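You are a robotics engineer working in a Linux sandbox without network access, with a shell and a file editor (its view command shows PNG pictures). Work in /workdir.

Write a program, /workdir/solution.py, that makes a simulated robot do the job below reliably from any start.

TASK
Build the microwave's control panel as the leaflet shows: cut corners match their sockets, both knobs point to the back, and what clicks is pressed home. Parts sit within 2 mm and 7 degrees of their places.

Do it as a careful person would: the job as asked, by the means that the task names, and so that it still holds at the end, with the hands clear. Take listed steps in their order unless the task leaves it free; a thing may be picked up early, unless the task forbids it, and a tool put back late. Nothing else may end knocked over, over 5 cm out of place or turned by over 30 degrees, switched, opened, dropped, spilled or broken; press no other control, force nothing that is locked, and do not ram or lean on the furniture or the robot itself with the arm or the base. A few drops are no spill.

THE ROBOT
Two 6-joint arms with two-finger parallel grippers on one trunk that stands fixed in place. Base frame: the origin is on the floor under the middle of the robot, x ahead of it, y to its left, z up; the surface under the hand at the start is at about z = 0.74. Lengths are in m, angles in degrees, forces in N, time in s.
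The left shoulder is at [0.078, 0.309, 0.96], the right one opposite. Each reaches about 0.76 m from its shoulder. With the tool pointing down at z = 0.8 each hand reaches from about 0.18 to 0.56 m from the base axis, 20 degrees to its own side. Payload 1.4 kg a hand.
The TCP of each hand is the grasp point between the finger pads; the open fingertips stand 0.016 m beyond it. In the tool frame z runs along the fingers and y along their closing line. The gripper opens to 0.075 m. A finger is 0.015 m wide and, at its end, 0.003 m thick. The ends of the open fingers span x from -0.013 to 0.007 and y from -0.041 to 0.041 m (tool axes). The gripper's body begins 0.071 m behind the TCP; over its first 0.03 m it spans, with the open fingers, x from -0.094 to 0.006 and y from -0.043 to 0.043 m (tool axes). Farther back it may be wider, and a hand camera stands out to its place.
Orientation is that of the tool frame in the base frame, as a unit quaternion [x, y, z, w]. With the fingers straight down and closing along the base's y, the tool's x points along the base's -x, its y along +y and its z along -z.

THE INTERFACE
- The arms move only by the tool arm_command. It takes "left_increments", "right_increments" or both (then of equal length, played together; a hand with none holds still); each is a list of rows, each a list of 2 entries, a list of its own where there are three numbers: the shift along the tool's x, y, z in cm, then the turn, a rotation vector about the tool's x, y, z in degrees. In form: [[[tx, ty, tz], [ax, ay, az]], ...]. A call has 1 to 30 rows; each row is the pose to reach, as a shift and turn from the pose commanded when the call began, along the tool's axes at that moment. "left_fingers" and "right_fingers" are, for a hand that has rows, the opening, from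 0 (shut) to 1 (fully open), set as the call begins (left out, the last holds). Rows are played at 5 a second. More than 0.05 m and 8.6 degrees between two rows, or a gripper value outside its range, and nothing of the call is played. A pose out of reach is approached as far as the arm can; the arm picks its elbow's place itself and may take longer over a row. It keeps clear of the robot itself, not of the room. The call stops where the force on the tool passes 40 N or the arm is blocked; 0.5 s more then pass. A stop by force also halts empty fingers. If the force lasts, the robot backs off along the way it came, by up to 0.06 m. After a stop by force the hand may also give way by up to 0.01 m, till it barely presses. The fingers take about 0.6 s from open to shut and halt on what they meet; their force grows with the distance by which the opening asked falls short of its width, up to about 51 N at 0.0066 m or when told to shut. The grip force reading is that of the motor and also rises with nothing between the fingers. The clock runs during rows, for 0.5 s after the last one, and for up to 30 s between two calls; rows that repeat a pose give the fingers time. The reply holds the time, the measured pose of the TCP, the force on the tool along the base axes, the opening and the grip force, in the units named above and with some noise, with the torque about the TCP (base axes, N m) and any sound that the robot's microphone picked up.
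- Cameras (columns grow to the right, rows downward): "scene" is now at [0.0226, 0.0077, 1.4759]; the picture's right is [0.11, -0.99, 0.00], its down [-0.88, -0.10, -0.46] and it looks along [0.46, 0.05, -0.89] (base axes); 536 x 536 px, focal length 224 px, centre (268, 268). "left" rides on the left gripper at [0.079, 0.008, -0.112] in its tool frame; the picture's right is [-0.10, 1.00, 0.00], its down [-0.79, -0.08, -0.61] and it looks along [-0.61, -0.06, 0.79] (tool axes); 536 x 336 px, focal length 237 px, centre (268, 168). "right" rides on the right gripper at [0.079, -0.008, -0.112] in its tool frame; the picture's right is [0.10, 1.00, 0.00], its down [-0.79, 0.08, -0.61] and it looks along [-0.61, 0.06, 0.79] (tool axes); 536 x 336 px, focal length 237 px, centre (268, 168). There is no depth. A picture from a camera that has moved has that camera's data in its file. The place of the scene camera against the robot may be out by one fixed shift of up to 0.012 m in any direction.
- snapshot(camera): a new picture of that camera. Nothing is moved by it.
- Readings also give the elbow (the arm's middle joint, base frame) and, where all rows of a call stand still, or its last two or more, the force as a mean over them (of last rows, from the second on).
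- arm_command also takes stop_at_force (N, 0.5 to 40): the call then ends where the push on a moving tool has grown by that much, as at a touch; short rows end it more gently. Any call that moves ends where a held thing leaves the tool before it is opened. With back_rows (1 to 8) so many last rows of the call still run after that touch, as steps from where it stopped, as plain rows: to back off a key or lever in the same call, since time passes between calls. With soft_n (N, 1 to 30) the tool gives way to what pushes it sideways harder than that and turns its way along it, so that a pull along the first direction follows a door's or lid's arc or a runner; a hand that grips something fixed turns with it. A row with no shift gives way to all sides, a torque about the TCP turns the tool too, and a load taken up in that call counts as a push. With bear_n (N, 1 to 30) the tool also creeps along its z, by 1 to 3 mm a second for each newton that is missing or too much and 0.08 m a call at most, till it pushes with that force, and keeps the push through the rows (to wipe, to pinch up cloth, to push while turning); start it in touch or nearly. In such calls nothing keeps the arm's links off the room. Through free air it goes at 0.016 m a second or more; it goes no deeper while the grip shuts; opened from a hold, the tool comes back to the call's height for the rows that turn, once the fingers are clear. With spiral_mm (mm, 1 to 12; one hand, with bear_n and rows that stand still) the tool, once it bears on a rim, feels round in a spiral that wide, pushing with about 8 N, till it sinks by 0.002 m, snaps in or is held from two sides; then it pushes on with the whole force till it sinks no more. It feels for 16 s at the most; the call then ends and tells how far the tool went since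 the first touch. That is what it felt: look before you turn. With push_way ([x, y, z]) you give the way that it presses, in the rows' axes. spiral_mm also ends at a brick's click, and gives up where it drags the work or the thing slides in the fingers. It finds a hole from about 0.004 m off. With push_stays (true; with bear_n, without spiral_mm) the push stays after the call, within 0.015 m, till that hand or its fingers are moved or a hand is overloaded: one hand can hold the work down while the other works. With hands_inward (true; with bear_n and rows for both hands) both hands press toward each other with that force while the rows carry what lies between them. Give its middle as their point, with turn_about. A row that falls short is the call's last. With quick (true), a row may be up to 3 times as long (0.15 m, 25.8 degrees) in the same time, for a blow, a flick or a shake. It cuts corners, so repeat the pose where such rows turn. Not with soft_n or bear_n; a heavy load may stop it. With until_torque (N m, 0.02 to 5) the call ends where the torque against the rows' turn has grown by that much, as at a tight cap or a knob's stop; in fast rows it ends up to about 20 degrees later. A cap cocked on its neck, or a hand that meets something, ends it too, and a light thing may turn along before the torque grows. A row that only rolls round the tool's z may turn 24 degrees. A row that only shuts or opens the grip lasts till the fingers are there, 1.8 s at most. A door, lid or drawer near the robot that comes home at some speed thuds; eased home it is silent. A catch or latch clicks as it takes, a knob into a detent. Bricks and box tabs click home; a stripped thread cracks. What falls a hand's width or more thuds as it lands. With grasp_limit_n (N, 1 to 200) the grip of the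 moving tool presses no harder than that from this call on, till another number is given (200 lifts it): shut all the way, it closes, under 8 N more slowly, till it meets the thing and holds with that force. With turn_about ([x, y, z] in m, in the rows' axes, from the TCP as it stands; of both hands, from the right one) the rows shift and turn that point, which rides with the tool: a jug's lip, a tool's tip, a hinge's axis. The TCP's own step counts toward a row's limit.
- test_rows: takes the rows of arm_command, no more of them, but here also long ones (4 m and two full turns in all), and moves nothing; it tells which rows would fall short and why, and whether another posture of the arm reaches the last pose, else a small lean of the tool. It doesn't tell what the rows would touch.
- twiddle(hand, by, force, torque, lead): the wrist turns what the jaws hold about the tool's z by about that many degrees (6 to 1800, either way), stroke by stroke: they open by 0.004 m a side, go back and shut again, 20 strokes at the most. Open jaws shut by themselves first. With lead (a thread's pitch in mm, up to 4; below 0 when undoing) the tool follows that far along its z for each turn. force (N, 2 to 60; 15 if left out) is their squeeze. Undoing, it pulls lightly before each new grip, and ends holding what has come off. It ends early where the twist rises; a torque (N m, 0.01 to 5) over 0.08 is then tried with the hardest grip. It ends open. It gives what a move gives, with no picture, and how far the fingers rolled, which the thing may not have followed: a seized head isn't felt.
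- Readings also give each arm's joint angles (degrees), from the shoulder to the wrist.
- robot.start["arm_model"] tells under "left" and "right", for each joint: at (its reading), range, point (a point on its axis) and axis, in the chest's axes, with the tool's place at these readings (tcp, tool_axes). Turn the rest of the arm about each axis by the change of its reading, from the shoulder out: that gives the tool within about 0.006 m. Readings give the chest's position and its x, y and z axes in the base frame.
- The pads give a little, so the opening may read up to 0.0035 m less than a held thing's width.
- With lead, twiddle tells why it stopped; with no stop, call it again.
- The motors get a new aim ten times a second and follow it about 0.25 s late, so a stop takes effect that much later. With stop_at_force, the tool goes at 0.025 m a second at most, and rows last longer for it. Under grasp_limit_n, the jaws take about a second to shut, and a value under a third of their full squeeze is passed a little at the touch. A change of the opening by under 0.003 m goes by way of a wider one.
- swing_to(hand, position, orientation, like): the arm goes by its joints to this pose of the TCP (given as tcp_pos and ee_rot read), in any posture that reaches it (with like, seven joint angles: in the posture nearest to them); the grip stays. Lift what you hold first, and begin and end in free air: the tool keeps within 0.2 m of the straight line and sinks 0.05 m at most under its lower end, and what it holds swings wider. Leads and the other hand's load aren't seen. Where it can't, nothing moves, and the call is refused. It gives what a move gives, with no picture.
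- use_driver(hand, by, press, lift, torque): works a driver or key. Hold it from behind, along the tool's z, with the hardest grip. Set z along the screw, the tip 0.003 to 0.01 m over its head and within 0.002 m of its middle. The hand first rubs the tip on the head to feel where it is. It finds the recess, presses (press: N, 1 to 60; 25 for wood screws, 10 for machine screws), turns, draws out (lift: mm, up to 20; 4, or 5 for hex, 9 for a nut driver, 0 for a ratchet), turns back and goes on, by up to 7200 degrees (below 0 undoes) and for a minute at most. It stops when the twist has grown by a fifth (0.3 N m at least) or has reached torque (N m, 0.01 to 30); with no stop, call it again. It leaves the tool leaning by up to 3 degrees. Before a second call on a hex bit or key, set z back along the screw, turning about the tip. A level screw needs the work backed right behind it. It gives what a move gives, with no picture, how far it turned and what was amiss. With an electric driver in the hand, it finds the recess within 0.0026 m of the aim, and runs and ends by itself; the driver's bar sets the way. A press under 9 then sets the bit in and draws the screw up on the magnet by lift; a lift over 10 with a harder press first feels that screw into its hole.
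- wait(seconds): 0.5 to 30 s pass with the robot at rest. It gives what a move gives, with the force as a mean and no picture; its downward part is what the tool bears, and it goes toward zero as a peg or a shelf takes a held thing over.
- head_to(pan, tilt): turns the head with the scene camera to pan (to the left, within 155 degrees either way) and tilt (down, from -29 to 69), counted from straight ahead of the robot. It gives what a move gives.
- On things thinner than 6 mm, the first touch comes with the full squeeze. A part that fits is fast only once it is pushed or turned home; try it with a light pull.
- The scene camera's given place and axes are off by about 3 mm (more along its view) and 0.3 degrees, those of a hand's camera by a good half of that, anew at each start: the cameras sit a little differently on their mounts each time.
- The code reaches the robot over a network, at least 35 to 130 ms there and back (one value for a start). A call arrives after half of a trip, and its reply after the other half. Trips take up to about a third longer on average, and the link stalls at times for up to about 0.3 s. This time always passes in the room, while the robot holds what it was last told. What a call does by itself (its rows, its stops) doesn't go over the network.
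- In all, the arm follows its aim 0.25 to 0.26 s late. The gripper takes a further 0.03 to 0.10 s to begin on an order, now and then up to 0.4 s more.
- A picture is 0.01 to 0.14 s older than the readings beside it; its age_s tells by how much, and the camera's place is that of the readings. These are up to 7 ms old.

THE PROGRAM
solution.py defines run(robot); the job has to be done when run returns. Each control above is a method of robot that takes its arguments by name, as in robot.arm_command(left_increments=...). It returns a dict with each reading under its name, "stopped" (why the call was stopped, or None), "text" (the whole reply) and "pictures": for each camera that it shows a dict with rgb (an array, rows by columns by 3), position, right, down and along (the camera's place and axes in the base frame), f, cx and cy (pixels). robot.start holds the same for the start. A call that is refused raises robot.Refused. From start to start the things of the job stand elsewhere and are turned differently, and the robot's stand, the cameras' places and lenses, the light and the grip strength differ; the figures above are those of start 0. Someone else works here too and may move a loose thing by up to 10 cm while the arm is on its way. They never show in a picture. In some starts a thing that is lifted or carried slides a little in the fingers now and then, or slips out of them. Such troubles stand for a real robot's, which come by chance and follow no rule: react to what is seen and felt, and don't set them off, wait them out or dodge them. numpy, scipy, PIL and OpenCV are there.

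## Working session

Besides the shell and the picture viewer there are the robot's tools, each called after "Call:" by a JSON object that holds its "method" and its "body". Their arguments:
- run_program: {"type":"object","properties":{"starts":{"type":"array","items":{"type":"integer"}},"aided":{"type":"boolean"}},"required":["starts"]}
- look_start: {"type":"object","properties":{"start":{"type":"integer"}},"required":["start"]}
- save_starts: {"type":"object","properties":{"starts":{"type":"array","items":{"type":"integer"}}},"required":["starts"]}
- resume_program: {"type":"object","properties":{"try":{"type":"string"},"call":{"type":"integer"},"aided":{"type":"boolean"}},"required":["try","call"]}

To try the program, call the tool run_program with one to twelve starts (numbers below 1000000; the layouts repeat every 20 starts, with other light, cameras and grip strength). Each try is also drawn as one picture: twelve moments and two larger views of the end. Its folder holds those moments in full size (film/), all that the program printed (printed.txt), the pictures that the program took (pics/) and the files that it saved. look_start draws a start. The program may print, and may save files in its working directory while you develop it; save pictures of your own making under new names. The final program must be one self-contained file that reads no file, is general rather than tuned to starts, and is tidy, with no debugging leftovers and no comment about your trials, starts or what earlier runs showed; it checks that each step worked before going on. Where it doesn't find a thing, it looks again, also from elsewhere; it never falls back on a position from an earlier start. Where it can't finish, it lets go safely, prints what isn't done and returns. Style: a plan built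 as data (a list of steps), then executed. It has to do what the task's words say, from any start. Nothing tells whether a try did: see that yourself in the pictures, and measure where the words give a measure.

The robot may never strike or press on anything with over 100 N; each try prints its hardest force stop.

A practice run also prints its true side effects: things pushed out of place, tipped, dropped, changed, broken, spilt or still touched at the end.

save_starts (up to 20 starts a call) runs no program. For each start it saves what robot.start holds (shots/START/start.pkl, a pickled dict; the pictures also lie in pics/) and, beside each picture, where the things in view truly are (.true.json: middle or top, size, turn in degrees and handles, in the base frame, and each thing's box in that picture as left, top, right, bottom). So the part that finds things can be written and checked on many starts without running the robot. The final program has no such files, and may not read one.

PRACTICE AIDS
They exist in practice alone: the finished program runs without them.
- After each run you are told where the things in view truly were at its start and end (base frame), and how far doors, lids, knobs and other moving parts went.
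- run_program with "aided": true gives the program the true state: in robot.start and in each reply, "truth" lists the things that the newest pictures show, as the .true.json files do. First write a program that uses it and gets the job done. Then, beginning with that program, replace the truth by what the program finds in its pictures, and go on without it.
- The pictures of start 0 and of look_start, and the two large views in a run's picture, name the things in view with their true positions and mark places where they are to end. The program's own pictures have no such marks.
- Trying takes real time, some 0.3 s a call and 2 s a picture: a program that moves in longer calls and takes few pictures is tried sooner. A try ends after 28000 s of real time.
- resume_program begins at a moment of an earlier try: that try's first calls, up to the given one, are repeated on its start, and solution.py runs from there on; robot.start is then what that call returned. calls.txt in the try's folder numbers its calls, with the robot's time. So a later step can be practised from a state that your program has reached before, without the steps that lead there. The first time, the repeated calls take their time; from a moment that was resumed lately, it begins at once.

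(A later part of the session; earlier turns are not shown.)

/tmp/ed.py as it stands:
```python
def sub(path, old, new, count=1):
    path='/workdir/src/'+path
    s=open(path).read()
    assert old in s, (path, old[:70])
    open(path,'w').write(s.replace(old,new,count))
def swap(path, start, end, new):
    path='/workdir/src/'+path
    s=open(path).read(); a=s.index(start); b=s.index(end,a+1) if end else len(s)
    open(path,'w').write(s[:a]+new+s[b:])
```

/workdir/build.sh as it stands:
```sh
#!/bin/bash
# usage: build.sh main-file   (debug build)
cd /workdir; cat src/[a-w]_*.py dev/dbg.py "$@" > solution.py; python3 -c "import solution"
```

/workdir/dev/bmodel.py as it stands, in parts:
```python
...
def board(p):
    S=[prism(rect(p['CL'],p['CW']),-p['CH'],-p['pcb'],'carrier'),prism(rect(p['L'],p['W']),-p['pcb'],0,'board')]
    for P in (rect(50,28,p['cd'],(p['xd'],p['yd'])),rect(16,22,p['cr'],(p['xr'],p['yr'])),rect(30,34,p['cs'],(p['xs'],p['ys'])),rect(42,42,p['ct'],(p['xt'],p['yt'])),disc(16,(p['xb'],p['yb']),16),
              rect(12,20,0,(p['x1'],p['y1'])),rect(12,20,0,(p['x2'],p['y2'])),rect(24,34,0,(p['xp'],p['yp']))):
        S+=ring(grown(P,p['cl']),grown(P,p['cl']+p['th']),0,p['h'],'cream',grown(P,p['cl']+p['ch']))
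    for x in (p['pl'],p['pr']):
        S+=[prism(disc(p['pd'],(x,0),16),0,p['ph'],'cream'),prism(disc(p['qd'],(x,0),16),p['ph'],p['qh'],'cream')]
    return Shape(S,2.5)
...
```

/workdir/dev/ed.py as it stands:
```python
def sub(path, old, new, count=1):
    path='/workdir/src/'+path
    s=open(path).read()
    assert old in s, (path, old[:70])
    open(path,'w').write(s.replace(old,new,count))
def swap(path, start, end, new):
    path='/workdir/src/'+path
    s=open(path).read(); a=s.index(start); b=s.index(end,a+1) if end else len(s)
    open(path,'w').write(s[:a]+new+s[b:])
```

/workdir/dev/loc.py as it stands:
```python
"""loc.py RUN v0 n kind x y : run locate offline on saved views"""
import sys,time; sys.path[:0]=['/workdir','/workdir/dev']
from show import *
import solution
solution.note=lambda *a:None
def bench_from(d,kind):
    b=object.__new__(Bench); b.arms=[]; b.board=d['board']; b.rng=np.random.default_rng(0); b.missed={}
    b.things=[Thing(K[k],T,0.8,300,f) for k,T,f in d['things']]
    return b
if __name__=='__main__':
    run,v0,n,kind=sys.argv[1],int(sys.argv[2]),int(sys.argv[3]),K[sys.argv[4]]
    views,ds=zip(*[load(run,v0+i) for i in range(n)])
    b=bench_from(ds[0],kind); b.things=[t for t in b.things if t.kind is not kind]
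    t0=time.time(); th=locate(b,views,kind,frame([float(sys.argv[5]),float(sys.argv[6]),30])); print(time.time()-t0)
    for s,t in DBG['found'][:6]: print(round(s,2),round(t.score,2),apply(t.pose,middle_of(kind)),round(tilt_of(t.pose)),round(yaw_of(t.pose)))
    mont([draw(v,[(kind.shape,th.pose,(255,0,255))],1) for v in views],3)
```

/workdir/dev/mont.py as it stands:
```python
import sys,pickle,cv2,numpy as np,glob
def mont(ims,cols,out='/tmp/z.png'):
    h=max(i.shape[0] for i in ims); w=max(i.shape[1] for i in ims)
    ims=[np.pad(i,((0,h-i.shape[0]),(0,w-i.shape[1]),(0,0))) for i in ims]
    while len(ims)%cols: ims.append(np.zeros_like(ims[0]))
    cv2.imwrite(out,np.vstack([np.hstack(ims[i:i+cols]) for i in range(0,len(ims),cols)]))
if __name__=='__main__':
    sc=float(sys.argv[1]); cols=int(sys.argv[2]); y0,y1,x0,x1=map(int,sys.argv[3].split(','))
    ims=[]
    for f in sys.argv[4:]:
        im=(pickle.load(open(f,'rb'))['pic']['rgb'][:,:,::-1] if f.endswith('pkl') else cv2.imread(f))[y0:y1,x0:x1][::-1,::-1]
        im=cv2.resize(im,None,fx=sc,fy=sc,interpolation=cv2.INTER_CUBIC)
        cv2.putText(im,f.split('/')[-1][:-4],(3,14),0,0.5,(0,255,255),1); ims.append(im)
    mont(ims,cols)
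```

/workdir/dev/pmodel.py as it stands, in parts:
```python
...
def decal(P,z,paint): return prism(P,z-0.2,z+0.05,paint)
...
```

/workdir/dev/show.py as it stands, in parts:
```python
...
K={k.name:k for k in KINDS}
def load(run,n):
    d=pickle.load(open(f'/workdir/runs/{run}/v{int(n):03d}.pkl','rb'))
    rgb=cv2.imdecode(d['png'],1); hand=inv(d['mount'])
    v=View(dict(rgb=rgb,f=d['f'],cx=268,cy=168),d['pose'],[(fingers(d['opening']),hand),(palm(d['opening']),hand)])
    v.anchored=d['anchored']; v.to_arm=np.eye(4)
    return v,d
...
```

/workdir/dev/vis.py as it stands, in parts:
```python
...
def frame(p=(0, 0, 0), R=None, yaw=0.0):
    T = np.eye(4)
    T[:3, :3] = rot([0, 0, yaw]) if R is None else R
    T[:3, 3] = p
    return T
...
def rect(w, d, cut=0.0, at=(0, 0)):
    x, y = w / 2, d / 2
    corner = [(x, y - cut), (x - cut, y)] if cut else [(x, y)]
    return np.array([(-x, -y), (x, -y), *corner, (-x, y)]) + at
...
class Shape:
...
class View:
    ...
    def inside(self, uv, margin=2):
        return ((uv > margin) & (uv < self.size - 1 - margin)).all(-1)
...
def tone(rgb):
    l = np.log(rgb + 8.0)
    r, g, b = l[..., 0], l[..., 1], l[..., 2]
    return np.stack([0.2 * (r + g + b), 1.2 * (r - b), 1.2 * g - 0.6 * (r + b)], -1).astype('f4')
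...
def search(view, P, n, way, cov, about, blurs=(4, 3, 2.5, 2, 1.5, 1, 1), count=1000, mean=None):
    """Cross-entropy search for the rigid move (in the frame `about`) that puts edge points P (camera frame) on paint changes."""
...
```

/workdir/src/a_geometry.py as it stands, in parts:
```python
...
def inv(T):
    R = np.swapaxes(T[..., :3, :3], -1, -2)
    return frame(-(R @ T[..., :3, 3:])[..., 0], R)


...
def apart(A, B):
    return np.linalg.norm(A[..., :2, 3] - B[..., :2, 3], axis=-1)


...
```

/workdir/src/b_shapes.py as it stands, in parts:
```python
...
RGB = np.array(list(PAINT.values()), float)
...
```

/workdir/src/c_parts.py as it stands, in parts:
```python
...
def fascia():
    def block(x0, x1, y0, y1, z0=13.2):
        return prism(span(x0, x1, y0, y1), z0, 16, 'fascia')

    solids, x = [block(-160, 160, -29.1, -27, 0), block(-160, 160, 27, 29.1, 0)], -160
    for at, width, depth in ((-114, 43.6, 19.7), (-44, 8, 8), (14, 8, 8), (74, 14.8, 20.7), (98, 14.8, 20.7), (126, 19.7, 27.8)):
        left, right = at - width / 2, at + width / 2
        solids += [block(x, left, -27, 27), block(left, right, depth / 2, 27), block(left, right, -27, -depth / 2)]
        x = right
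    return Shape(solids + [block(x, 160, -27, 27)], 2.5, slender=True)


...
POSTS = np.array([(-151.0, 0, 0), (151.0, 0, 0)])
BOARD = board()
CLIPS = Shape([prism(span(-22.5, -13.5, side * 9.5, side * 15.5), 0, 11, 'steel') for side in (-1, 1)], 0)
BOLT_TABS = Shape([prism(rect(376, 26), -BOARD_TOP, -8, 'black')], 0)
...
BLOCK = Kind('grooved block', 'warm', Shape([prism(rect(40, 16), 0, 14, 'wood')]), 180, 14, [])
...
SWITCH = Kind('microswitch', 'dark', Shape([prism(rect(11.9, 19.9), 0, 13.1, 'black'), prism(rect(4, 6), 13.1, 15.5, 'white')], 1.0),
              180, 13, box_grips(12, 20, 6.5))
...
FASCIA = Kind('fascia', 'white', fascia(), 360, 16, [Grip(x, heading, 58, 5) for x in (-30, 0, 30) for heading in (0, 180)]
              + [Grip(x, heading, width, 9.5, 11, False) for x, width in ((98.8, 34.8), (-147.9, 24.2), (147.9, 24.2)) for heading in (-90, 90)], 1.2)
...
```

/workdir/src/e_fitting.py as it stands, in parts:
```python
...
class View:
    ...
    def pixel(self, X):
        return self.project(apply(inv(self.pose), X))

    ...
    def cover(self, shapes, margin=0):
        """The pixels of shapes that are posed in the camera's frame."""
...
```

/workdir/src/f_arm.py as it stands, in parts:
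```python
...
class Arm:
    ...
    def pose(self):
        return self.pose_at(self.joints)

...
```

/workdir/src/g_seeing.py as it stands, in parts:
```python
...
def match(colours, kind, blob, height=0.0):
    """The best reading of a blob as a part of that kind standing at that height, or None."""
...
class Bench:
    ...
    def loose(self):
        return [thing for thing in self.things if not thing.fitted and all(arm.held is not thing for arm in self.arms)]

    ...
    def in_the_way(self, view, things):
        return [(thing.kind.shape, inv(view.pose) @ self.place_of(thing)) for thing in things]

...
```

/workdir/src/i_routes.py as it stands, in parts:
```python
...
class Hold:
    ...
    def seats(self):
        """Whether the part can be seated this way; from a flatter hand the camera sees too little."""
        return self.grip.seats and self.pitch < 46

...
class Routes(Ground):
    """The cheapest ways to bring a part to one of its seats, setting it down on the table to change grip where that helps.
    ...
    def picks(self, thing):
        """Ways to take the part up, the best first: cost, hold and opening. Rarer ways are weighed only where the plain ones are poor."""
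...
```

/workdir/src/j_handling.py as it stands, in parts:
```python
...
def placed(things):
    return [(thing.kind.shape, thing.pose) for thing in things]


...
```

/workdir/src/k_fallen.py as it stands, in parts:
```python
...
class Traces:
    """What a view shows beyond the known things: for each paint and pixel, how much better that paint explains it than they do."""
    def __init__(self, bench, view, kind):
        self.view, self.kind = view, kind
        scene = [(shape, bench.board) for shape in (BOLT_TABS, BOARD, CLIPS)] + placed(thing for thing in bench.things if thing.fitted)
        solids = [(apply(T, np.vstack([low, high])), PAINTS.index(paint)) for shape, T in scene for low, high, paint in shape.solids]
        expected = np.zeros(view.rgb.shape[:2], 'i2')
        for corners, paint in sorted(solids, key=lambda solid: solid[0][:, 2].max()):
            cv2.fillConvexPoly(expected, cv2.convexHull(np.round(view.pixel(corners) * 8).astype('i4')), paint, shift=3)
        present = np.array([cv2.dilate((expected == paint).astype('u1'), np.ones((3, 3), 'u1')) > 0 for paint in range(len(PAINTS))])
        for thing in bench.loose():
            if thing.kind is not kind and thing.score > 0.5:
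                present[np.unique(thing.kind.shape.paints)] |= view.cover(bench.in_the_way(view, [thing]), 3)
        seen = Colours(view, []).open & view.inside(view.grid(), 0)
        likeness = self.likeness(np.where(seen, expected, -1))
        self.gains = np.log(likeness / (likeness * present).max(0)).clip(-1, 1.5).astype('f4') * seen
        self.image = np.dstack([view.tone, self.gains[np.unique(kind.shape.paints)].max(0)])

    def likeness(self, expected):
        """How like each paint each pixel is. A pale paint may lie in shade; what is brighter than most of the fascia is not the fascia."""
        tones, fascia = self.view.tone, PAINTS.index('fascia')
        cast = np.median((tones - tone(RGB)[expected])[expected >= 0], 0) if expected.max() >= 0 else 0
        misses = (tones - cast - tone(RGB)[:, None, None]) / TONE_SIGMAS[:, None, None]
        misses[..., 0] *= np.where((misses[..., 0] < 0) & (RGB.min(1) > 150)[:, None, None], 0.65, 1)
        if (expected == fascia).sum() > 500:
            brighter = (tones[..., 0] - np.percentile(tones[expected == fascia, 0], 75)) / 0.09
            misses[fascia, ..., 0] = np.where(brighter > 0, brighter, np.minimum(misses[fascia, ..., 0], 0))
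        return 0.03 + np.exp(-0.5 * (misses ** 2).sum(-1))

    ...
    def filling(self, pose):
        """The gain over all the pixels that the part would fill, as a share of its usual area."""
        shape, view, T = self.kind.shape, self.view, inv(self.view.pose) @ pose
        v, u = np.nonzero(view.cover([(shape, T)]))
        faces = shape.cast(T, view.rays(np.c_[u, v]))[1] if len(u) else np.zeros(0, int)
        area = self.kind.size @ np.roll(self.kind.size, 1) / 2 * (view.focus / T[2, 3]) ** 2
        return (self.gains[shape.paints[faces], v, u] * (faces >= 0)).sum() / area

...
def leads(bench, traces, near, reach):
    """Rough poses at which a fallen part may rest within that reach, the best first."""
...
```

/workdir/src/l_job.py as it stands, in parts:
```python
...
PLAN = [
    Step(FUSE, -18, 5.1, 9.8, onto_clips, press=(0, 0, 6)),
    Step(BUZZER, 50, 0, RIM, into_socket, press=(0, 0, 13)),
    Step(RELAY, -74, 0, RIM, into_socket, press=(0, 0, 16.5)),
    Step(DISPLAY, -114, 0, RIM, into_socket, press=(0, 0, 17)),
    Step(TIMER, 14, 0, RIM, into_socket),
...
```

View /tmp/z.png

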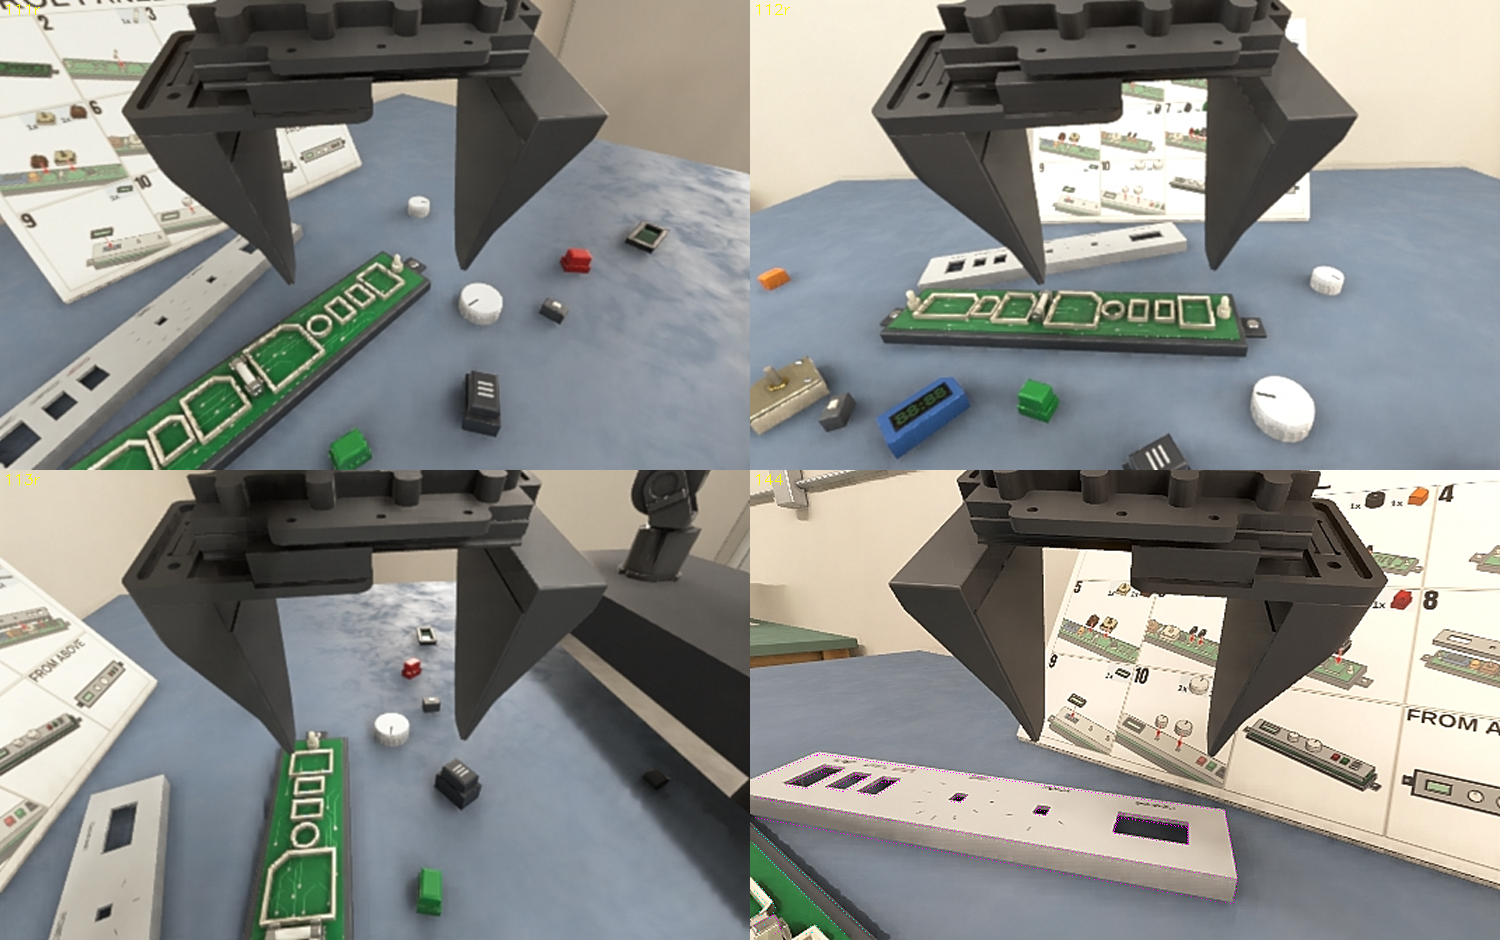

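```bash
cd /workdir && python3 dev/show.py 047_start147 1.0 all 157r 158r 159r 164r 165r 166r; cat dev/leadt.py | head -40
```

```text
import sys; sys.path[:0]=['/workdir','/workdir/dev']
from loc import *
ims=[]
for run,v0,kind,near,true in [('044_start106',330,SMALL_KNOB,(505,124),(486,149)),('044_start110',333,SMALL_KNOB,(505,24),(479,35)),('044_start109',154,PLUNGER,(505,-146),(400,-84))]:
    views,ds=zip(*[load(run,v0+k) for k in range(3)])
    b=bench_from(ds[0],kind); b.things=[t for t in b.things if t.kind is not kind or t.fitted]
    tr=[Traces(b,v,kind) for v in views]
    P=leads(b,tr,frame([*near,0]),160); sc=sum(t.outline(P,1.2) for t in tr); sp=P@kind.middle; out=[]
    for n in range(4):
        out.append((sp[0][:3,3].round(),sc[0].round(2))); k=apart(sp,sp[0])>20; sp,sc=sp[k],sc[k]
        if not len(sp): break
    th=locate(b,views,kind,frame([*true,0]))
    print(run,true,out,'\n  ',(th.pose@kind.middle)[:3,3].round(),round(tilt_of(th.pose)),round(th.score,2),np.round(th.feat,2))
    ims+=[cv2.cvtColor(np.clip(100+100*t.image[...,3],0,255).astype('u1')[::-1,::-1],cv2.COLOR_GRAY2BGR)[100:] for t in tr]
mont(ims,3)
```

View /tmp/z.png

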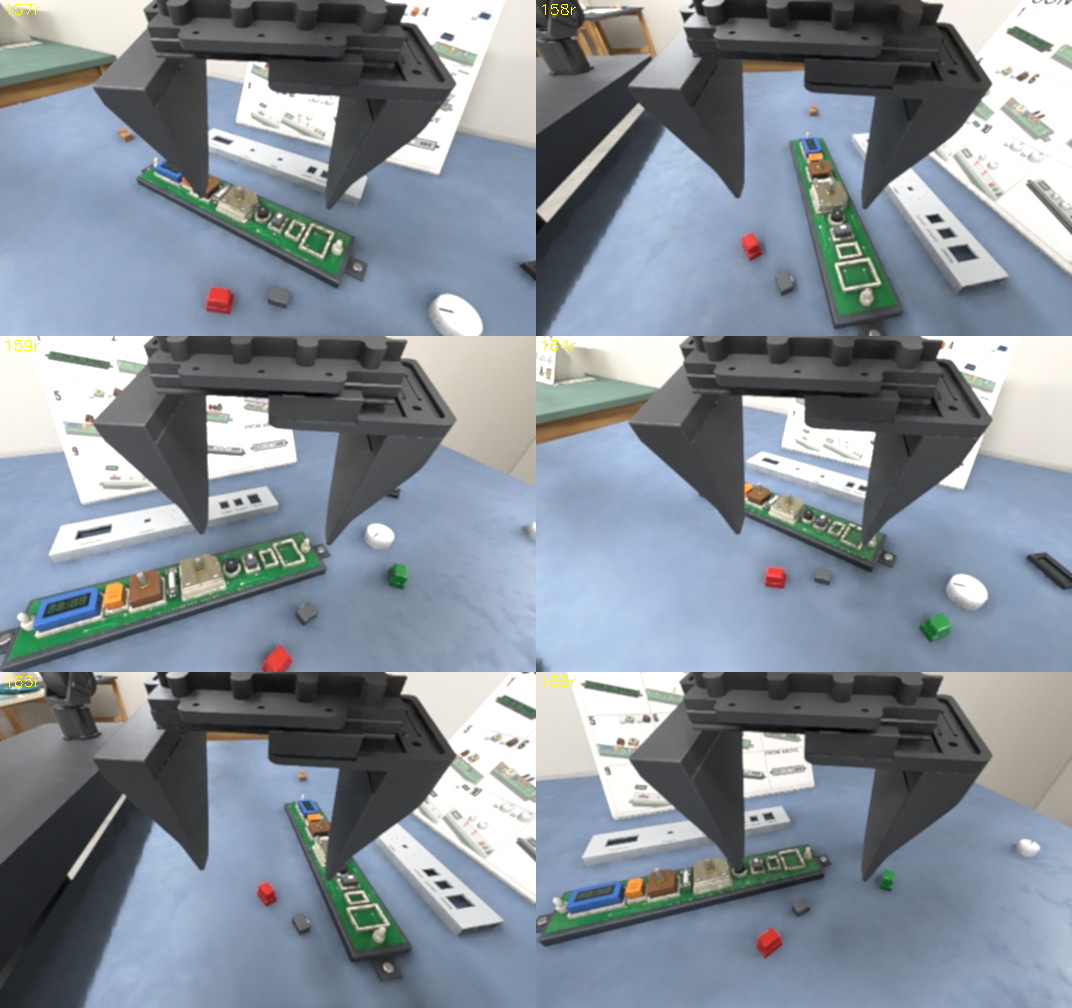

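```bash
cd /workdir && cat dev/loc.py | head -40; cat dev/loceval.py; cat dev/locset.py; cat > dev/leadt2.py <<'E'
import sys; sys.path[:0]=['/workdir','/workdir/dev']
from loc import *
ims=[]
for run,v0,kind,near,true in [('047_start147',157,SWITCH,(490,-112),(443,-149)),('047_start147',164,SWITCH,(443,-149),(443,-149))]:
    views,ds=zip(*[load(run,v0+k) for k in range(3)])
    b=bench_from(ds[0],kind); b.things=[t for t in b.things if t.kind is not kind or t.fitted]
    tr=[Traces(b,v,kind) for v in views]
    for t in tr:
        u,v=t.view.pixel(np.array([*true,7.])).astype(int)
        print(t.view.rgb[v-2:v+3,u-2:u+3].mean((0,1)),t.view.tone[v-2:v+3,u-2:u+3].mean((0,1)),'table',t.view.tone[v-2:v+3,u+20:u+25].mean((0,1)),t.image[v-3:v+4,u-3:u+4,3].mean())
    P=leads(b,tr,frame([*near,0]),160)
    f=sorted([(round(float(np.mean([t.filling(p) for t in tr])),2),(p@kind.middle)[:3,3].round().tolist()) for p in P])[::-1]
    print(f[:3],[x for x in f if np.hypot(x[1][0]-true[0],x[1][1]-true[1])<8][:2])
print(tone(RGB)[[0,4]])
E
python3 dev/leadt2.py
```

```text
"""loc.py RUN v0 n kind x y : run locate offline on saved views"""
import sys,time; sys.path[:0]=['/workdir','/workdir/dev']
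from show import *
import solution
solution.note=lambda *a:None
def bench_from(d,kind):
    b=object.__new__(Bench); b.arms=[]; b.board=d['board']; b.rng=np.random.default_rng(0); b.missed={}
    b.things=[Thing(K[k],T,0.8,300,f) for k,T,f in d['things']]
    return b
if __name__=='__main__':
    run,v0,n,kind=sys.argv[1],int(sys.argv[2]),int(sys.argv[3]),K[sys.argv[4]]
    views,ds=zip(*[load(run,v0+i) for i in range(n)])
    b=bench_from(ds[0],kind); b.things=[t for t in b.things if t.kind is not kind]
    t0=time.time(); th=locate(b,views,kind,frame([float(sys.argv[5]),float(sys.argv[6]),30])); print(time.time()-t0)
    for s,t in DBG['found'][:6]: print(round(s,2),round(t.score,2),apply(t.pose,middle_of(kind)),round(tilt_of(t.pose)),round(yaw_of(t.pose)))
    mont([draw(v,[(kind.shape,th.pose,(255,0,255))],1) for v in views],3)
import sys,time; sys.path[:0]=['/workdir','/workdir/dev']
from loc import *
from multiprocessing import Pool
import os
cv2.setNumThreads(1)
cases=pickle.load(open('/workdir/dev/locset.pk','rb'))
def pick_cases():
    seen=set(); out=[]
    for i,c in enumerate(cases):
        if c['true'] is None: key=(c['run'],c['kind'],'none')
        else: key=(c['run'],c['kind'],tuple(np.round(c['true'][0]/4)),round(c['true'][1]/10))
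        if key in seen: continue
        seen.add(key); out.append(i)
    return out
def one(i):
    c=cases[i]; kind=K[c['kind']]
    views,ds=zip(*[load(c['run'],c['v0']+k) for k in range(c['n'])])
    b=bench_from(ds[0],kind); b.things=[t for t in b.things if t.kind is not kind or t.fitted]
    t0=time.time(); tr=[Traces(b,v,kind) for v in views]; P=leads(b,tr,frame(c['near']),160); F=np.array([np.mean([t.filling(p) for t in tr]) for p in P]); sp=P[np.argsort(-F)]@kind.middle; fmax=F.max()
    for n in range(3):
        th=locate(b,views,kind,sp[0]); sp=sp[apart(sp,sp[0])>20]
        if th.score>0.8 or not len(sp): break
    dt=time.time()-t0
    mid=apply(th.pose,[0,0,kind.size[2]/2]); top=th.score
    vis=0
    if c['true'] is not None:
        p=c['true'][0]
        for v in views:
            u=v.pixel(p); vis+=bool(v.inside(u,10) and not v.cover(v.blockers)[int(u[1]),int(u[0])])
        err=np.linalg.norm(mid-p); te=abs(tilt_of(th.pose)-c['true'][1]); ye=abs(wrap(yaw_of(th.pose)-c['true'][2],kind.period))
        if kind is FUSE: te=0
        ok=err<(7 if kind not in KEYS+(DISPLAY,BEZEL) else 10) and te<20
    else: err=te=ye=np.nan; ok=False
    return i,c['kind'],vis,ok,err,c['true'][1] if c['true'] else np.nan,tilt_of(th.pose),ye,th.feat[0],top,(n,fmax),[(t.pose,t.feat) for t in DBG['found']],dt
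if __name__=='__main__':
    idx=[int(a) for a in sys.argv[1:]] or pick_cases()
    with Pool(2) as p: res=p.map(one,idx,1)
    pickle.dump(res,open('/tmp/loceval.pk','wb'))
    good=[r for r in res if r[3]]
    print('n',len(res),'visible',sum(r[2]>=2 for r in res),'ok',len(good),'time',np.mean([r[-1] for r in res]).round(1))
    print('ok support',np.percentile([r[8] for r in good],[0,10,50]).round(2),'total',np.percentile([r[9] for r in good],[0,10,50]).round(2))
    for r in res:
        if not r[3] or sys.argv[1:]: print(r[0],r[1][-8:],'vis',r[2],'err %.0f tilt %.0f/%.0f yawerr %.0f sup %.2f tot %.2f'%r[4:10])
    print('rank',np.bincount([r[10][0] for r in good]),'fill',np.percentile([r[10][1] for r in good],[0,5,20]).round(2),[round(r[10][1],2) for r in res if r[2]==0])
"""collect all search calls of runs into cases with truth"""
import sys,re,pickle,glob,numpy as np
NAMES={'fuse':'line fuse','timer':'clockwork timer','selector':'power selector','bezel':'display bezel'}
cases=[]
for run in sys.argv[1:]:
    run=run.rstrip('/').split('/')[-1]; prev=''
    for l in open(f'/workdir/runs/{run}/log.txt'):
        if 'NOTE DROP' in l: prev='drop'
        m=re.match(r'c\d+ v(\d+) NOTE search ([a-z ]+) \[([^\]]*)\] (\d) \[([^\]]*)\] (\S+) (\S+) (\S+)',l)
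        if not m: continue
        v,kind,near,n,mid,tilt,yaw,score=m.groups(); v=int(v); n=int(n)
        near=np.array(near.split(),float); mid=np.array(mid.split(),float)
        ds=[pickle.load(open(f'/workdir/runs/{run}/v{i:03d}.pkl','rb')) for i in range(v-n+1,v+1)]
        tr=[t for d in ds for t in d['truth'] if t['name']==NAMES.get(kind,kind)]
        board=ds[0]['board']
        cases.append(dict(run=run,v0=v-n+1,n=n,kind=kind,near=near,mid=mid,tilt=float(tilt),yaw=float(yaw),score=float(score),truth=tr,first=prev=='drop',board=board)); prev=''
TRUE={0:(505,-20),1:(505,80),3:(505,-70),5:(555,30),7:(505,-20),15:(555,-70),19:(555,-20)}
for c in cases:
    off=np.r_[c['board'][:2,3]-TRUE[int(c['run'].split('start')[1])%20],-740]
    c['true']=None
    ts=[(np.array(t['centre'])*1000+off,t) for t in c['truth']]
    if ts:
        p,t=min(ts,key=lambda e:np.linalg.norm((e[0]-c['near'])[:2]))
        if np.linalg.norm((p-c['near'])[:2])<130: c['true']=(p,t['tilt'],t['yaw'])
pickle.dump(cases,open('/workdir/dev/locset.pk','wb'))
print(len(cases))
for i,c in enumerate(cases):
    if c['first']:
        t=c['true']
        print(i,c['run'][-3:],c['v0'],c['n'],c['kind'][-8:],'|', 'none' if t is None else f"err {np.linalg.norm(t[0]-c['mid']):.0f} z {t[0][2]:.0f} y {(np.linalg.inv(c['board'])@np.r_[t[0],1])[1]:.0f} tilt {t[1]}/{c['tilt']:.0f} yaw {t[2]:.0f}/{c['yaw']:.0f}", 'sup',c['score'])
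[113.68 116.08 119.4 ] [ 4.82 -0.05 -0.  ] table [ 4.98 -0.25 -0.01] 0.5735877
[118.88 121.44 125.16] [ 4.87 -0.05 -0.  ] table [ 5.04 -0.25 -0.02] 0.16808915
[112.92 114.68 117.24] [ 4.81 -0.04 -0.  ] table [ 4.89 -0.26 -0.01] 0.51577085
[(0.3, [446.0, -149.0, 2.0]), (-0.02, [514.0, -87.0, 30.0]), (-0.03, [511.0, -85.0, 34.0])] [(0.3, [446.0, -149.0, 2.0])]
[118.32 120.44 123.84] [ 4.86 -0.04 -0.  ] table [ 4.99 -0.25 -0.02] 0.7802002
[107.16 109.04 112.52] [ 4.77 -0.05 -0.01] table [ 5.01 -0.25 -0.01] 0.40574622
[ 96.84  99.08 102.16] [ 4.68 -0.05 -0.  ] table [ 4.82 -0.25 -0.02] 0.5712859
[(0.38, [443.0, -150.0, 5.0]), (0.37, [444.0, -149.0, 5.0]), (0.37, [444.0, -150.0, 5.0])] [(0.38, [443.0, -150.0, 5.0]), (0.37, [444.0, -149.0, 5.0])]
[[ 4.88 -0.32 -0.02]
 [ 4.07 -0.03 -0.02]]
```

```bash
cd /workdir && cat > dev/wide.py <<'E'
"""wide.py: rank of the true spot among the leads of the first wide views after each drop"""
import sys,glob,re,time; sys.path[:0]=['/workdir','/workdir/dev']
from loc import *
from multiprocessing import Pool
cv2.setNumThreads(1)
NAMES={'fuse':'line fuse','timer':'clockwork timer','selector':'power selector','bezel':'display bezel'}
TRUE={0:(505,-20),1:(505,80),2:(505,30),3:(505,-70),4:(505,-70),5:(555,30),6:(505,80),7:(505,-20),9:(505,-20),10:(505,-20),15:(555,-70),19:(555,-20)}
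cases=[]
for f in sorted(glob.glob('runs/04[347]_start*/log.txt')):
    run=f.split('/')[1]; lay=int(run.split('start')[1])%20
    if lay not in TRUE: continue
    for l in open(f):
        m=re.match(r'c\d+ v(\d+) NOTE DROP ([a-z ]+) \[([^\]]*)\]',l)
        if m and m[2]!='fascia': cases.append((run,int(m[1])+1,m[2],np.array(m[3].split(),float)[:3],lay))
def one(c):
    run,v0,kind,at,lay=c
    try: views,ds=zip(*[load(run,v0+k) for k in range(3)])
    except FileNotFoundError: return None
    k=K[kind]; b=bench_from(ds[0],k); b.things=[t for t in b.things if t.kind is not k or t.fitted]
    near=b.board@frame(at); off=np.r_[b.board[:2,3]-TRUE[lay],-740]
    ts=[np.array(t['centre'])*1000+off for d in ds for t in d['truth'] if t['name']==NAMES.get(kind,kind)]
    ts=[p for p in ts if not any(t.fitted and t.kind is k and apart(t.pose,frame(p))<4 for t in b.things)]
    if not ts: return None
    true=min(ts,key=lambda p:apart(frame(p),near))
    vis=sum(bool(v.inside(u:=v.pixel(true),8) and not v.cover(v.blockers)[int(u[1]),int(u[0])]) for v in views)
    if vis<2 or np.abs(true[:2]-near[:2,3]).max()>160: return None
    tr=[Traces(b,v,k) for v in views]; out=[]
    for seed in range(2):
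        b.rng=np.random.default_rng(seed)
        fl=[(np.mean([t.filling(p) for t in tr]),p) for p in leads(b,tr,near,160)]
        spots=[p@k.middle for f,p in sorted(fl,key=lambda e:-e[0]) if f>0.05]; rank=9
        for n in range(3):
            if spots:
                if apart(spots[0],frame(true))<14: rank=n; break
                spots=[s for s in spots if apart(s,spots[0])>20]
        out.append(rank)
    return run,v0,kind,out
if __name__=='__main__':
    with Pool(2) as p: res=[r for r in p.map(one,cases,1) if r]
    print(len(res),np.bincount([x for r in res for x in r[3]]))
    for r in res:
        if max(r[3])>0: print(r,end=' ')
E
time python3 dev/wide.py
```

```text
85 [160   1   2   0   0   0   0   0   0   7]
('043_start125', 52, 'fuse', [2, 9]) ('047_start140', 53, 'fuse', [9, 0]) ('047_start142', 53, 'fuse', [2, 0]) ('047_start144', 177, 'microswitch', [9, 9]) ('047_start145', 52, 'fuse', [0, 1]) ('047_start146', 320, 'small knob', [9, 9]) ('047_start147', 157, 'microswitch', [9, 0]) 
real	1m32.:00s
user	2m54.994s
sys	0m8.037s
```

```bash
cd /workdir && python3 - <<'E'
import sys; sys.path.insert(0,'/workdir/dev')
from ed import *
sub('c_parts.py',"""    for at, width, depth in ((-114, 43.6, 19.7), (-44, 8, 8), (14, 8, 8), (74, 14.8, 20.7), (98, 14.8, 20.7), (126, 19.7, 27.8)):
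""","""    for at, width, depth in OPENINGS:
""")
sub('c_parts.py',"""BOARD = board()
""","""OPENINGS = ((-114, 43.6, 19.7), (-44, 8, 8), (14, 8, 8), (74, 14.8, 20.7), (98, 14.8, 20.7), (126, 19.7, 27.8))
WINDOWS = Shape([decal(rect(width, depth, at=(x, 0)), 16, 'black') for x, width, depth in OPENINGS], 0)
BOARD = board()
""")
sub('k_fallen.py',"""            if thing.kind is not kind and thing.score > 0.5:
                present[np.unique(thing.kind.shape.paints)] |= view.cover(bench.in_the_way(view, [thing]), 3)
""","""            for shape in [thing.kind.shape] + [WINDOWS] * (thing.kind is FASCIA) if thing.kind is not kind and thing.score > 0.5 else ():
                present[np.unique(shape.paints)] |= view.cover([(shape, inv(view.pose) @ thing.pose)], 3)
""")
sub('k_fallen.py',"""A pale paint may lie in shade; what is brighter""","""A pale paint may lie in shade and a dark one shine; what is brighter""")
sub('k_fallen.py',"""        misses[..., 0] *= np.where((misses[..., 0] < 0) & (RGB.min(1) > 150)[:, None, None], 0.65, 1)
""","""        pale, dark = (RGB.min(1) > 150)[:, None, None], (RGB.max(1) < 60)[:, None, None]
        misses[..., 0] *= np.where(np.where(misses[..., 0] < 0, pale, dark), 0.65, 1)
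""")
E
./build.sh dev/x_drop.py && python3 dev/wide.py
```

```text
85 [162   2   1   0   0   0   0   0   0   5]
('043_start125', 52, 'fuse', [1, 9]) ('047_start142', 53, 'fuse', [2, 0]) ('047_start144', 177, 'microswitch', [9, 9]) ('047_start145', 52, 'fuse', [0, 1]) ('047_start146', 320, 'small knob', [9, 9]) 
```

```bash
cd /workdir && time timeout 560 python3 dev/loceval.py | tail -22 | cut -c1-150
```

```text
n 110 visible 98 ok 97 time 6.5
ok support [0.73 0.77 0.83] total [0.92 1.02 1.14]
3 relay vis 1 err 8 tilt 0/0 yawerr 1 sup 0.86 tot 1.06
24 relay vis 3 err 5 tilt 161/71 yawerr 179 sup 0.76 tot 1.18
28 roswitch vis 0 err nan tilt nan/93 yawerr nan sup 0.86 tot 1.08
34 p keycap vis 0 err nan tilt nan/180 yawerr nan sup 0.84 tot 1.21
80 fuse vis 3 err 83 tilt 140/18 yawerr 26 sup 0.72 tot 0.91
81 buzzer vis 0 err nan tilt nan/91 yawerr nan sup 0.82 tot 1.01
90  plunger vis 1 err 261 tilt 90/116 yawerr 67 sup 0.58 tot 0.48
101 y module vis 1 err 208 tilt 180/132 yawerr 169 sup 0.60 tot 0.33
106 selector vis 0 err nan tilt nan/45 yawerr nan sup 0.65 tot 0.52
134 t keycap vis 0 err nan tilt nan/179 yawerr nan sup 0.85 tot 1.19
184 roswitch vis 3 err 28 tilt 0/109 yawerr 41 sup 0.78 tot 0.78
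186 t keycap vis 0 err nan tilt nan/72 yawerr nan sup 0.66 tot 0.61
187 p keycap vis 0 err nan tilt nan/73 yawerr nan sup 0.73 tot 0.57
rank [93  3  1] fill [0.28 0.44 0.78] [np.float64(0.68), np.float64(1.08), np.float64(0.45), np.float64(0.28), np.float64(-0.39), np.float64(1.0), np.
real	5m58.010s
user	11m26.960s
sys	0m20.558s
```

```bash
cd /workdir && python3 dev/show.py 047_start144 1.0 all 177r 178r 179r; grep -A12 "c670 v176 TROUBLE" runs/047_start144/log.txt | cut -c1-200; grep -B8 -A3 "c989 v252 TROUBLE" runs/047_start147/log.txt | cut -c1-200;  grep -A22 "c1079 v283 PICK" runs/047_start140/log.txt | cut -c1-220
```

```text
c670 v176 TROUBLE dropped on purpose
c674 v176 anchor right 20 0 0.77 1367 [-0.35 -0.21 -0.17 0.00 -0.03 0.04]
c678 v177 anchor right 20 0 0.79 1343 [-0.76 -0.95 0.16 0.09 -0.11 0.08]
c682 v178 anchor right 20 0 0.79 1564 [-0.92 -0.45 0.29 -0.13 -0.14 0.28]
c686 v179 anchor right 20 0 0.80 1413 [-0.41 -0.20 -0.38 0.03 -0.22 0.01]
c686 v180   saw microswitch [356.57 -48.55] 44.87 249.37 [0.59]
c690 v180 anchor right 20 0 0.81 1339 [-0.67 -0.73 -0.50 -0.05 0.01 0.10]
c690 v181   saw microswitch [356.66 -47.63] 44.40 301.18 [0.70]
c691 v181 PICK microswitch [356.66 -47.63] 44.40 right cost 0.01 width 12 opening 32.00 short 0.00 tip 6.50 pitch 16.00 heading -45.58
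c694 v181 anchor right 20 0 0.78 1085 [-1.82 -0.25 0.86 -0.38 0.01 0.13]
c694 v182   recognise microswitch [-1.28 -0.21 -0.10 0.01 -0.03 0.40] 0.79 [0.36]
c694 v182   inspect [355.90 -48.67 -0.13] 44.81 0.79 [[switch [344.00 -54.00 748.00] [740.00 756.00] -136.00 0]]
c694 v182   settle [2.11 0.58 31.07]
c985 v251    felt [0.00 0.00 -2.20] [1.53 5.38 -6.27 -3.67 7.43 -0.10]
c986 v251    felt [-0.71 -0.71 -2.20] [-6.21 -2.51 -0.63 -4.12 7.61 -0.41]
c987 v251 anchor right 31 0 0.51 446 [-0.49 0.51 1.40 0.05 -0.30 0.05]
c987 v252   in hand [-0.34 0.01 -0.33 0.04 0.51 -0.02] 0.49 opening 18.70
c987 v252   MISS True [-5.88 -2.27 -0.28 -4.09 7.64 -0.40] []
c989 v252  way [1.00 -1.00]
c989 v252   settle [-7.60 -7.00 -1.97]
c989 v252 PRINT Taking up the start keycap again: the right arm does not reach there.
c989 v252 TROUBLE the right arm does not reach there
c992 v252 NOTE set down 0.08 0.16
c992 v252 PUT [450.01 -159.98] -30.09
c995 v252 anchor right 31 0 0.76 741 [0.12 -0.09 -0.98 -0.22 -0.23 0.04]
c1079 v283 PICK stop keycap [686.69 -1.91] 73.69 left cost 10.45 width 13.70 opening 43.30 short 0.00 tip 12 pitch 56.25 heading -48.29
c1083 v284   inspect [687.28 -1.35 3.61] 73.39 0.85 [[keycap [683.00 11.00 751.00] [740.00 762.00] 75.00 0]]
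c1083 v284   settle [0.17 -1.48 29.84]
c1084 v284   settle [1.10 -0.05 0.60]
c1086 v285   track [-0.29 -0.15 0.01 0.37 -0.05 0.79] 0.79 z 3.61 tool [-12.23 1.22 -7.92 0.71 -0.69 0.41]
c1086 v285   settle [1.18 0.38 14.64]
c1087 v285   settle [-1.93 0.29 -3.13]
c1088 v285   settle [-1.10 -0.45 -1.81]
c1090 v286   track [-0.06 0.27 0.08 -0.12 -0.09 -0.36] 0.68 z 3.69 tool [1.98 -0.72 0.72 -0.04 -0.16 -0.57]
c1091 v286   gripped 13.20 12.20
c1093 v287   in hand [0.66 0.71 -10.17 3.12 -2.93 -0.00] 0.75 opening 13.20
c1093 v287 NOTE slid [1 1 -10 3 -3 0] 0.75
c1096 v288   in hand [-0.13 -0.01 0.30 -0.21 0.37 0.02] 0.23 opening 13.20
c1096 v288 PRINT Taking up the stop keycap again: the stop keycap has shifted in the fingers.
c1096 v288 TROUBLE the stop keycap has shifted in the fingers
c1099 v288 NOTE set down 0.30 12.62
c1099 v288 PUT [567.93 39.98] 134.31
c1102 v288 anchor left 25 0 0.73 317 [-0.50 0.33 -0.13 0.02 0.24 0.20]
c1102 v289   in hand [0.11 0.18 -1.43 -0.42 0.47 0.00] 0.33 opening 13.20
c1103 v289   down [3.55 -0.68 -9.00 -0.03 -1.06 0.16]
c1111 v289 anchor left 26 0 0.79 1208 [0.24 0.67 1.29 0.19 0.06 0.01]
c1115 v290 anchor left 26 0 0.84 907 [0.62 0.36 0.21 -0.00 0.07 0.13]
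c1119 v291 anchor left 26 0 0.58 802 [-0.51 -0.93 2.66 0.01 0.08 0.08]
```

```bash
cd /workdir && grep -H "PICK" runs/04[0567]_start*/log.txt | python3 -c "
import sys,re
seen=set()
for l in sys.stdin:
    m=re.search(r'runs/(\d+)_start(\d+).*PICK ([a-z ]+) \[(\S+) (\S+)\] \S+ (\w+) cost (\S+) .*opening (\S+) short (\S+) tip (\S+) pitch (\S+)',l)
    r,s,k,x,y,side,c,op,sh,tip,p=m.groups()
    if float(c)>3.2 and float(x)>600:
        print(r,s,int(s)%20,k,x[:3],y[:-3],side[0],c,'short',sh,'tip',tip,'p',p)
"; cat dev/fart2.py
```

```text
040 100 0 stop keycap 686 -3 l 5.32 short 0.00 tip 14 p 52.00
040 100 0 bezel 757 -255 r 4.53 short 9.50 tip 6.50 p 52.00
040 105 5 stop keycap 706 -176 r 4.44 short 0.00 tip 12 p 43.00
040 109 9 large knob 767 -256 r 4.54 short 4.00 tip 12.50 p 54.50
040 109 9 large knob 772 -253 r 5.22 short 2.00 tip 12.50 p 56.50
040 109 9 large knob 780 -253 r 5.97 short 4.00 tip 10 p 58.00
045 129 9 large knob 775 -254 r 5.37 short 4.00 tip 12.50 p 56.50
045 159 19 display module 772 284 l 7.26 short 0.00 tip 12.50 p 58.00
045 159 19 door plunger 759 -324 r 6.51 short 0.00 tip 13.50 p 56.50
045 179 19 display module 769 284 l 7.24 short 0.00 tip 12.50 p 58.00
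046 109 9 large knob 768 -255 r 5.10 short 4.00 tip 5 p 53.75
046 109 9 large knob 774 -252 r 5.69 short 4.00 tip 7.50 p 56.50
046 129 9 large knob 773 -254 r 5.56 short 4.00 tip 5 p 55.75
046 129 9 large knob 777 -252 r 5.60 short 4.00 tip 5 p 55.75
046 129 9 large knob 778 -251 r 5.85 short 4.00 tip 7.50 p 56.50
046 129 9 large knob 780 -252 r 6.45 short 4.00 tip 10 p 57.50
046 139 19 display module 771 283 l 7.83 short 0.00 tip 10 p 57.50
046 139 19 door plunger 754 -324 r 6.01 short 0.00 tip 8 p 54.75
046 159 19 display module 772 284 l 8.82 short 0.00 tip 7.50 p 56.50
046 159 19 door plunger 760 -325 r 6.67 short 0.00 tip 8 p 56.75
046 179 19 display module 770 284 l 7.82 short 0.00 tip 10 p 57.50
046 179 19 door plunger 759 -325 r 6.66 short 0.00 tip 8 p 56.75
046 49 9 large knob 775 -255 r 5.62 short 4.00 tip 5 p 55.75
046 59 19 display module 771 283 l 8.78 short 0.00 tip 7.50 p 56.50
046 59 19 door plunger 760 -325 r 6.80 short 0.00 tip 11 p 55.75
046 89 9 large knob 772 -253 r 5.54 short 4.00 tip 5 p 55.75
046 89 9 large knob 776 -251 r 5.60 short 4.00 tip 5 p 55.75
046 89 9 large knob 779 -251 r 5.89 short 4.00 tip 7.50 p 56.50
047 140 0 stop keycap 686 -1 l 10.45 short 0.00 tip 12 p 56.25
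047 142 2 buzzer 658 -66 r 3.56 short 0.00 tip 6.50 p 77.52
047 142 2 buzzer 656 -56 r 3.97 short 0.00 tip 6.50 p 81.43
047 142 2 buzzer 655 -55 r 7.09 short 0.00 tip 6.50 p -81.34
047 142 2 buzzer 656 -54 r 6.98 short 0.00 tip 6.50 p -82.30
047 144 4 stop keycap 600 -106 r 4.30 short 0.00 tip 12 p 49.68
047 145 5 stop keycap 710 -173 r 4.62 short 0.00 tip 12 p 43.00
047 146 6 buzzer 681 41 l 4.40 short 0.00 tip 6.50 p 71.67
047 146 6 buzzer 683 40 l 6.12 short 0.00 tip 6.50 p 73.19
047 146 6 buzzer 680 33 r 6.21 short 0.00 tip 6.50 p 67.50
from fart import *
import time
for run,ck in cases:
    ck=ck or sorted(f for f in os.listdir(f'/workdir/runs/{run}') if f.startswith('ck'))[0][:-3]
    b=load(run,ck)
    for t in b.loose():
        arm=min(b.arms,key=lambda a:apart(a.root,t.pose))
        if apart(arm.root,t.pose)<670 or not t.kind.grips or t.score<0.6 or t.kind is FASCIA or t.kind is FUSE: continue
        t0=time.time(); step=next(s for s in PLAN if s.kind is t.kind)
        ways=Routes(b,t.kind,others_than(b,t),step.seats(b.board)).picks(t)
        print(run,t.kind.name,int(apart(arm.root,t.pose)),len(ways),' | '.join('c%.1f d%.1f s%.0f k%.0f p%.1f l%.0f q%d'%(c,t.kind.top-h.grip.tip,h.grip.short,h.skew,h.pitch,h.arm.leeway(t.pose@h.tool),h.grip.squeeze) for c,h,o in ways[:2]),round(time.time()-t0))
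```

```bash
cd /workdir && cat dev/fart.py | head -20; ls runs | grep -E "^04[05]_"; cat > dev/gain.py <<'E'
from fart import *
import glob,time
done=set()
for d in sorted(glob.glob('/workdir/runs/04[05]_start*'))+sorted(glob.glob('/workdir/runs/03*_start*')):
    run=d.split('/')[-1]; lay=int(run.split('start')[1])%20
    cks=sorted(f for f in os.listdir(d) if f.startswith('ck'))
    if lay in done or not cks: continue
    try: b=load(run,cks[0][:-3])
    except Exception as e: continue
    done.add(lay)
    for t in b.loose():
        if not t.kind.grips or t.score<0.6: continue
        step=next(s for s in PLAN if s.kind is t.kind); i=PLAN.index(step)
        later=[o for o in b.things if o is not t and (o.kind is BLOCK or o.kind in [s.kind for s in PLAN[i:]])]
        if not any(apart(o.pose,t.pose)<200 for o in later) or t.pose[0,3]<560: continue
        w=Routes(b,t.kind,placed(later),step.seats(b.board)).picks(t); c=w[0][0] if w else np.inf
        if c>2.5:
            w2=Routes(b,t.kind,placed(o for o in later if o.kind is BLOCK),step.seats(b.board)).picks(t)
            print(lay,t.kind.name,t.pose[:2,3].round(),'cost %.1f'%c,'skew %.0f p%.0f'%(w[0][1].skew,w[0][1].pitch) if w else '','free %.1f'%(w2[0][0] if w2 else np.inf),flush=True)
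print(sorted(done))
E
cd dev && timeout 570 python3 gain.py
```

```text
import sys,os,pickle
sys.path[:0]=['/workdir','/workdir/dev']
from solution import *
from plansim import bench_of
os.chdir('/tmp')
def load(run,ck):
    s=int(run.split('start')[1])%20
    b=bench_of(s); restore(b,f'/workdir/runs/{run}/{ck}.pk'); return b
cases=[('045_start129','ck0903'),('045_start179',None),('045_start159',None),('039_start49',None),('039_start59',None),('039_start69',None),('039_start79',None),('040_start109',None),('040_start100',None)]
if __name__=='__main__':
  for run,ck in cases:
    ck=ck or sorted(f for f in os.listdir(f'/workdir/runs/{run}') if f.startswith('ck'))[0][:-3]
    b=load(run,ck)
    for t in b.loose():
        arm=min(b.arms,key=lambda a:apart(a.root,t.pose))
        if apart(arm.root,t.pose)<680 or not t.kind.grips or t.score<0.6 or t.kind is FASCIA or t.kind is FUSE: continue
        k=t.kind; out=[]
        for depth in (4.5,6,7.5,9.5,12):
            if k.top-depth<k.grips[0].tip-0.1: continue
            best=None
040_start100
040_start101
040_start102
040_start103
040_start104
040_start105
040_start106
040_start107
040_start108
040_start109
040_start110
040_start111
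045_start122
045_start124
045_start126
045_start128
045_start129
045_start130
045_start131
045_start132
045_start133
045_start134
045_start159
045_start179
0 stop keycap [687.  -3.] cost 10.6 skew 32 p56 free 7.9
5 stop keycap [ 707. -176.] cost 3.3 skew 0 p48 free 3.3
10 stop keycap [ 707. -195.] cost 2.6 skew 0 p53 free 2.6
15 microswitch [ 612. -195.] cost 5.4 skew 32 p30 free 5.4
16 microswitch [ 715. -314.] cost 3.6 skew 10 p48 free 3.6
17 microswitch [ 738. -167.] cost inf  free 3.3
18 microswitch [672.  12.] cost 4.7 skew 10 p48 free 4.7
[0, 1, 2, 3, 4, 5, 6, 7, 8, 9, 10, 11, 12, 13, 14, 15, 16, 17, 18, 19]
```

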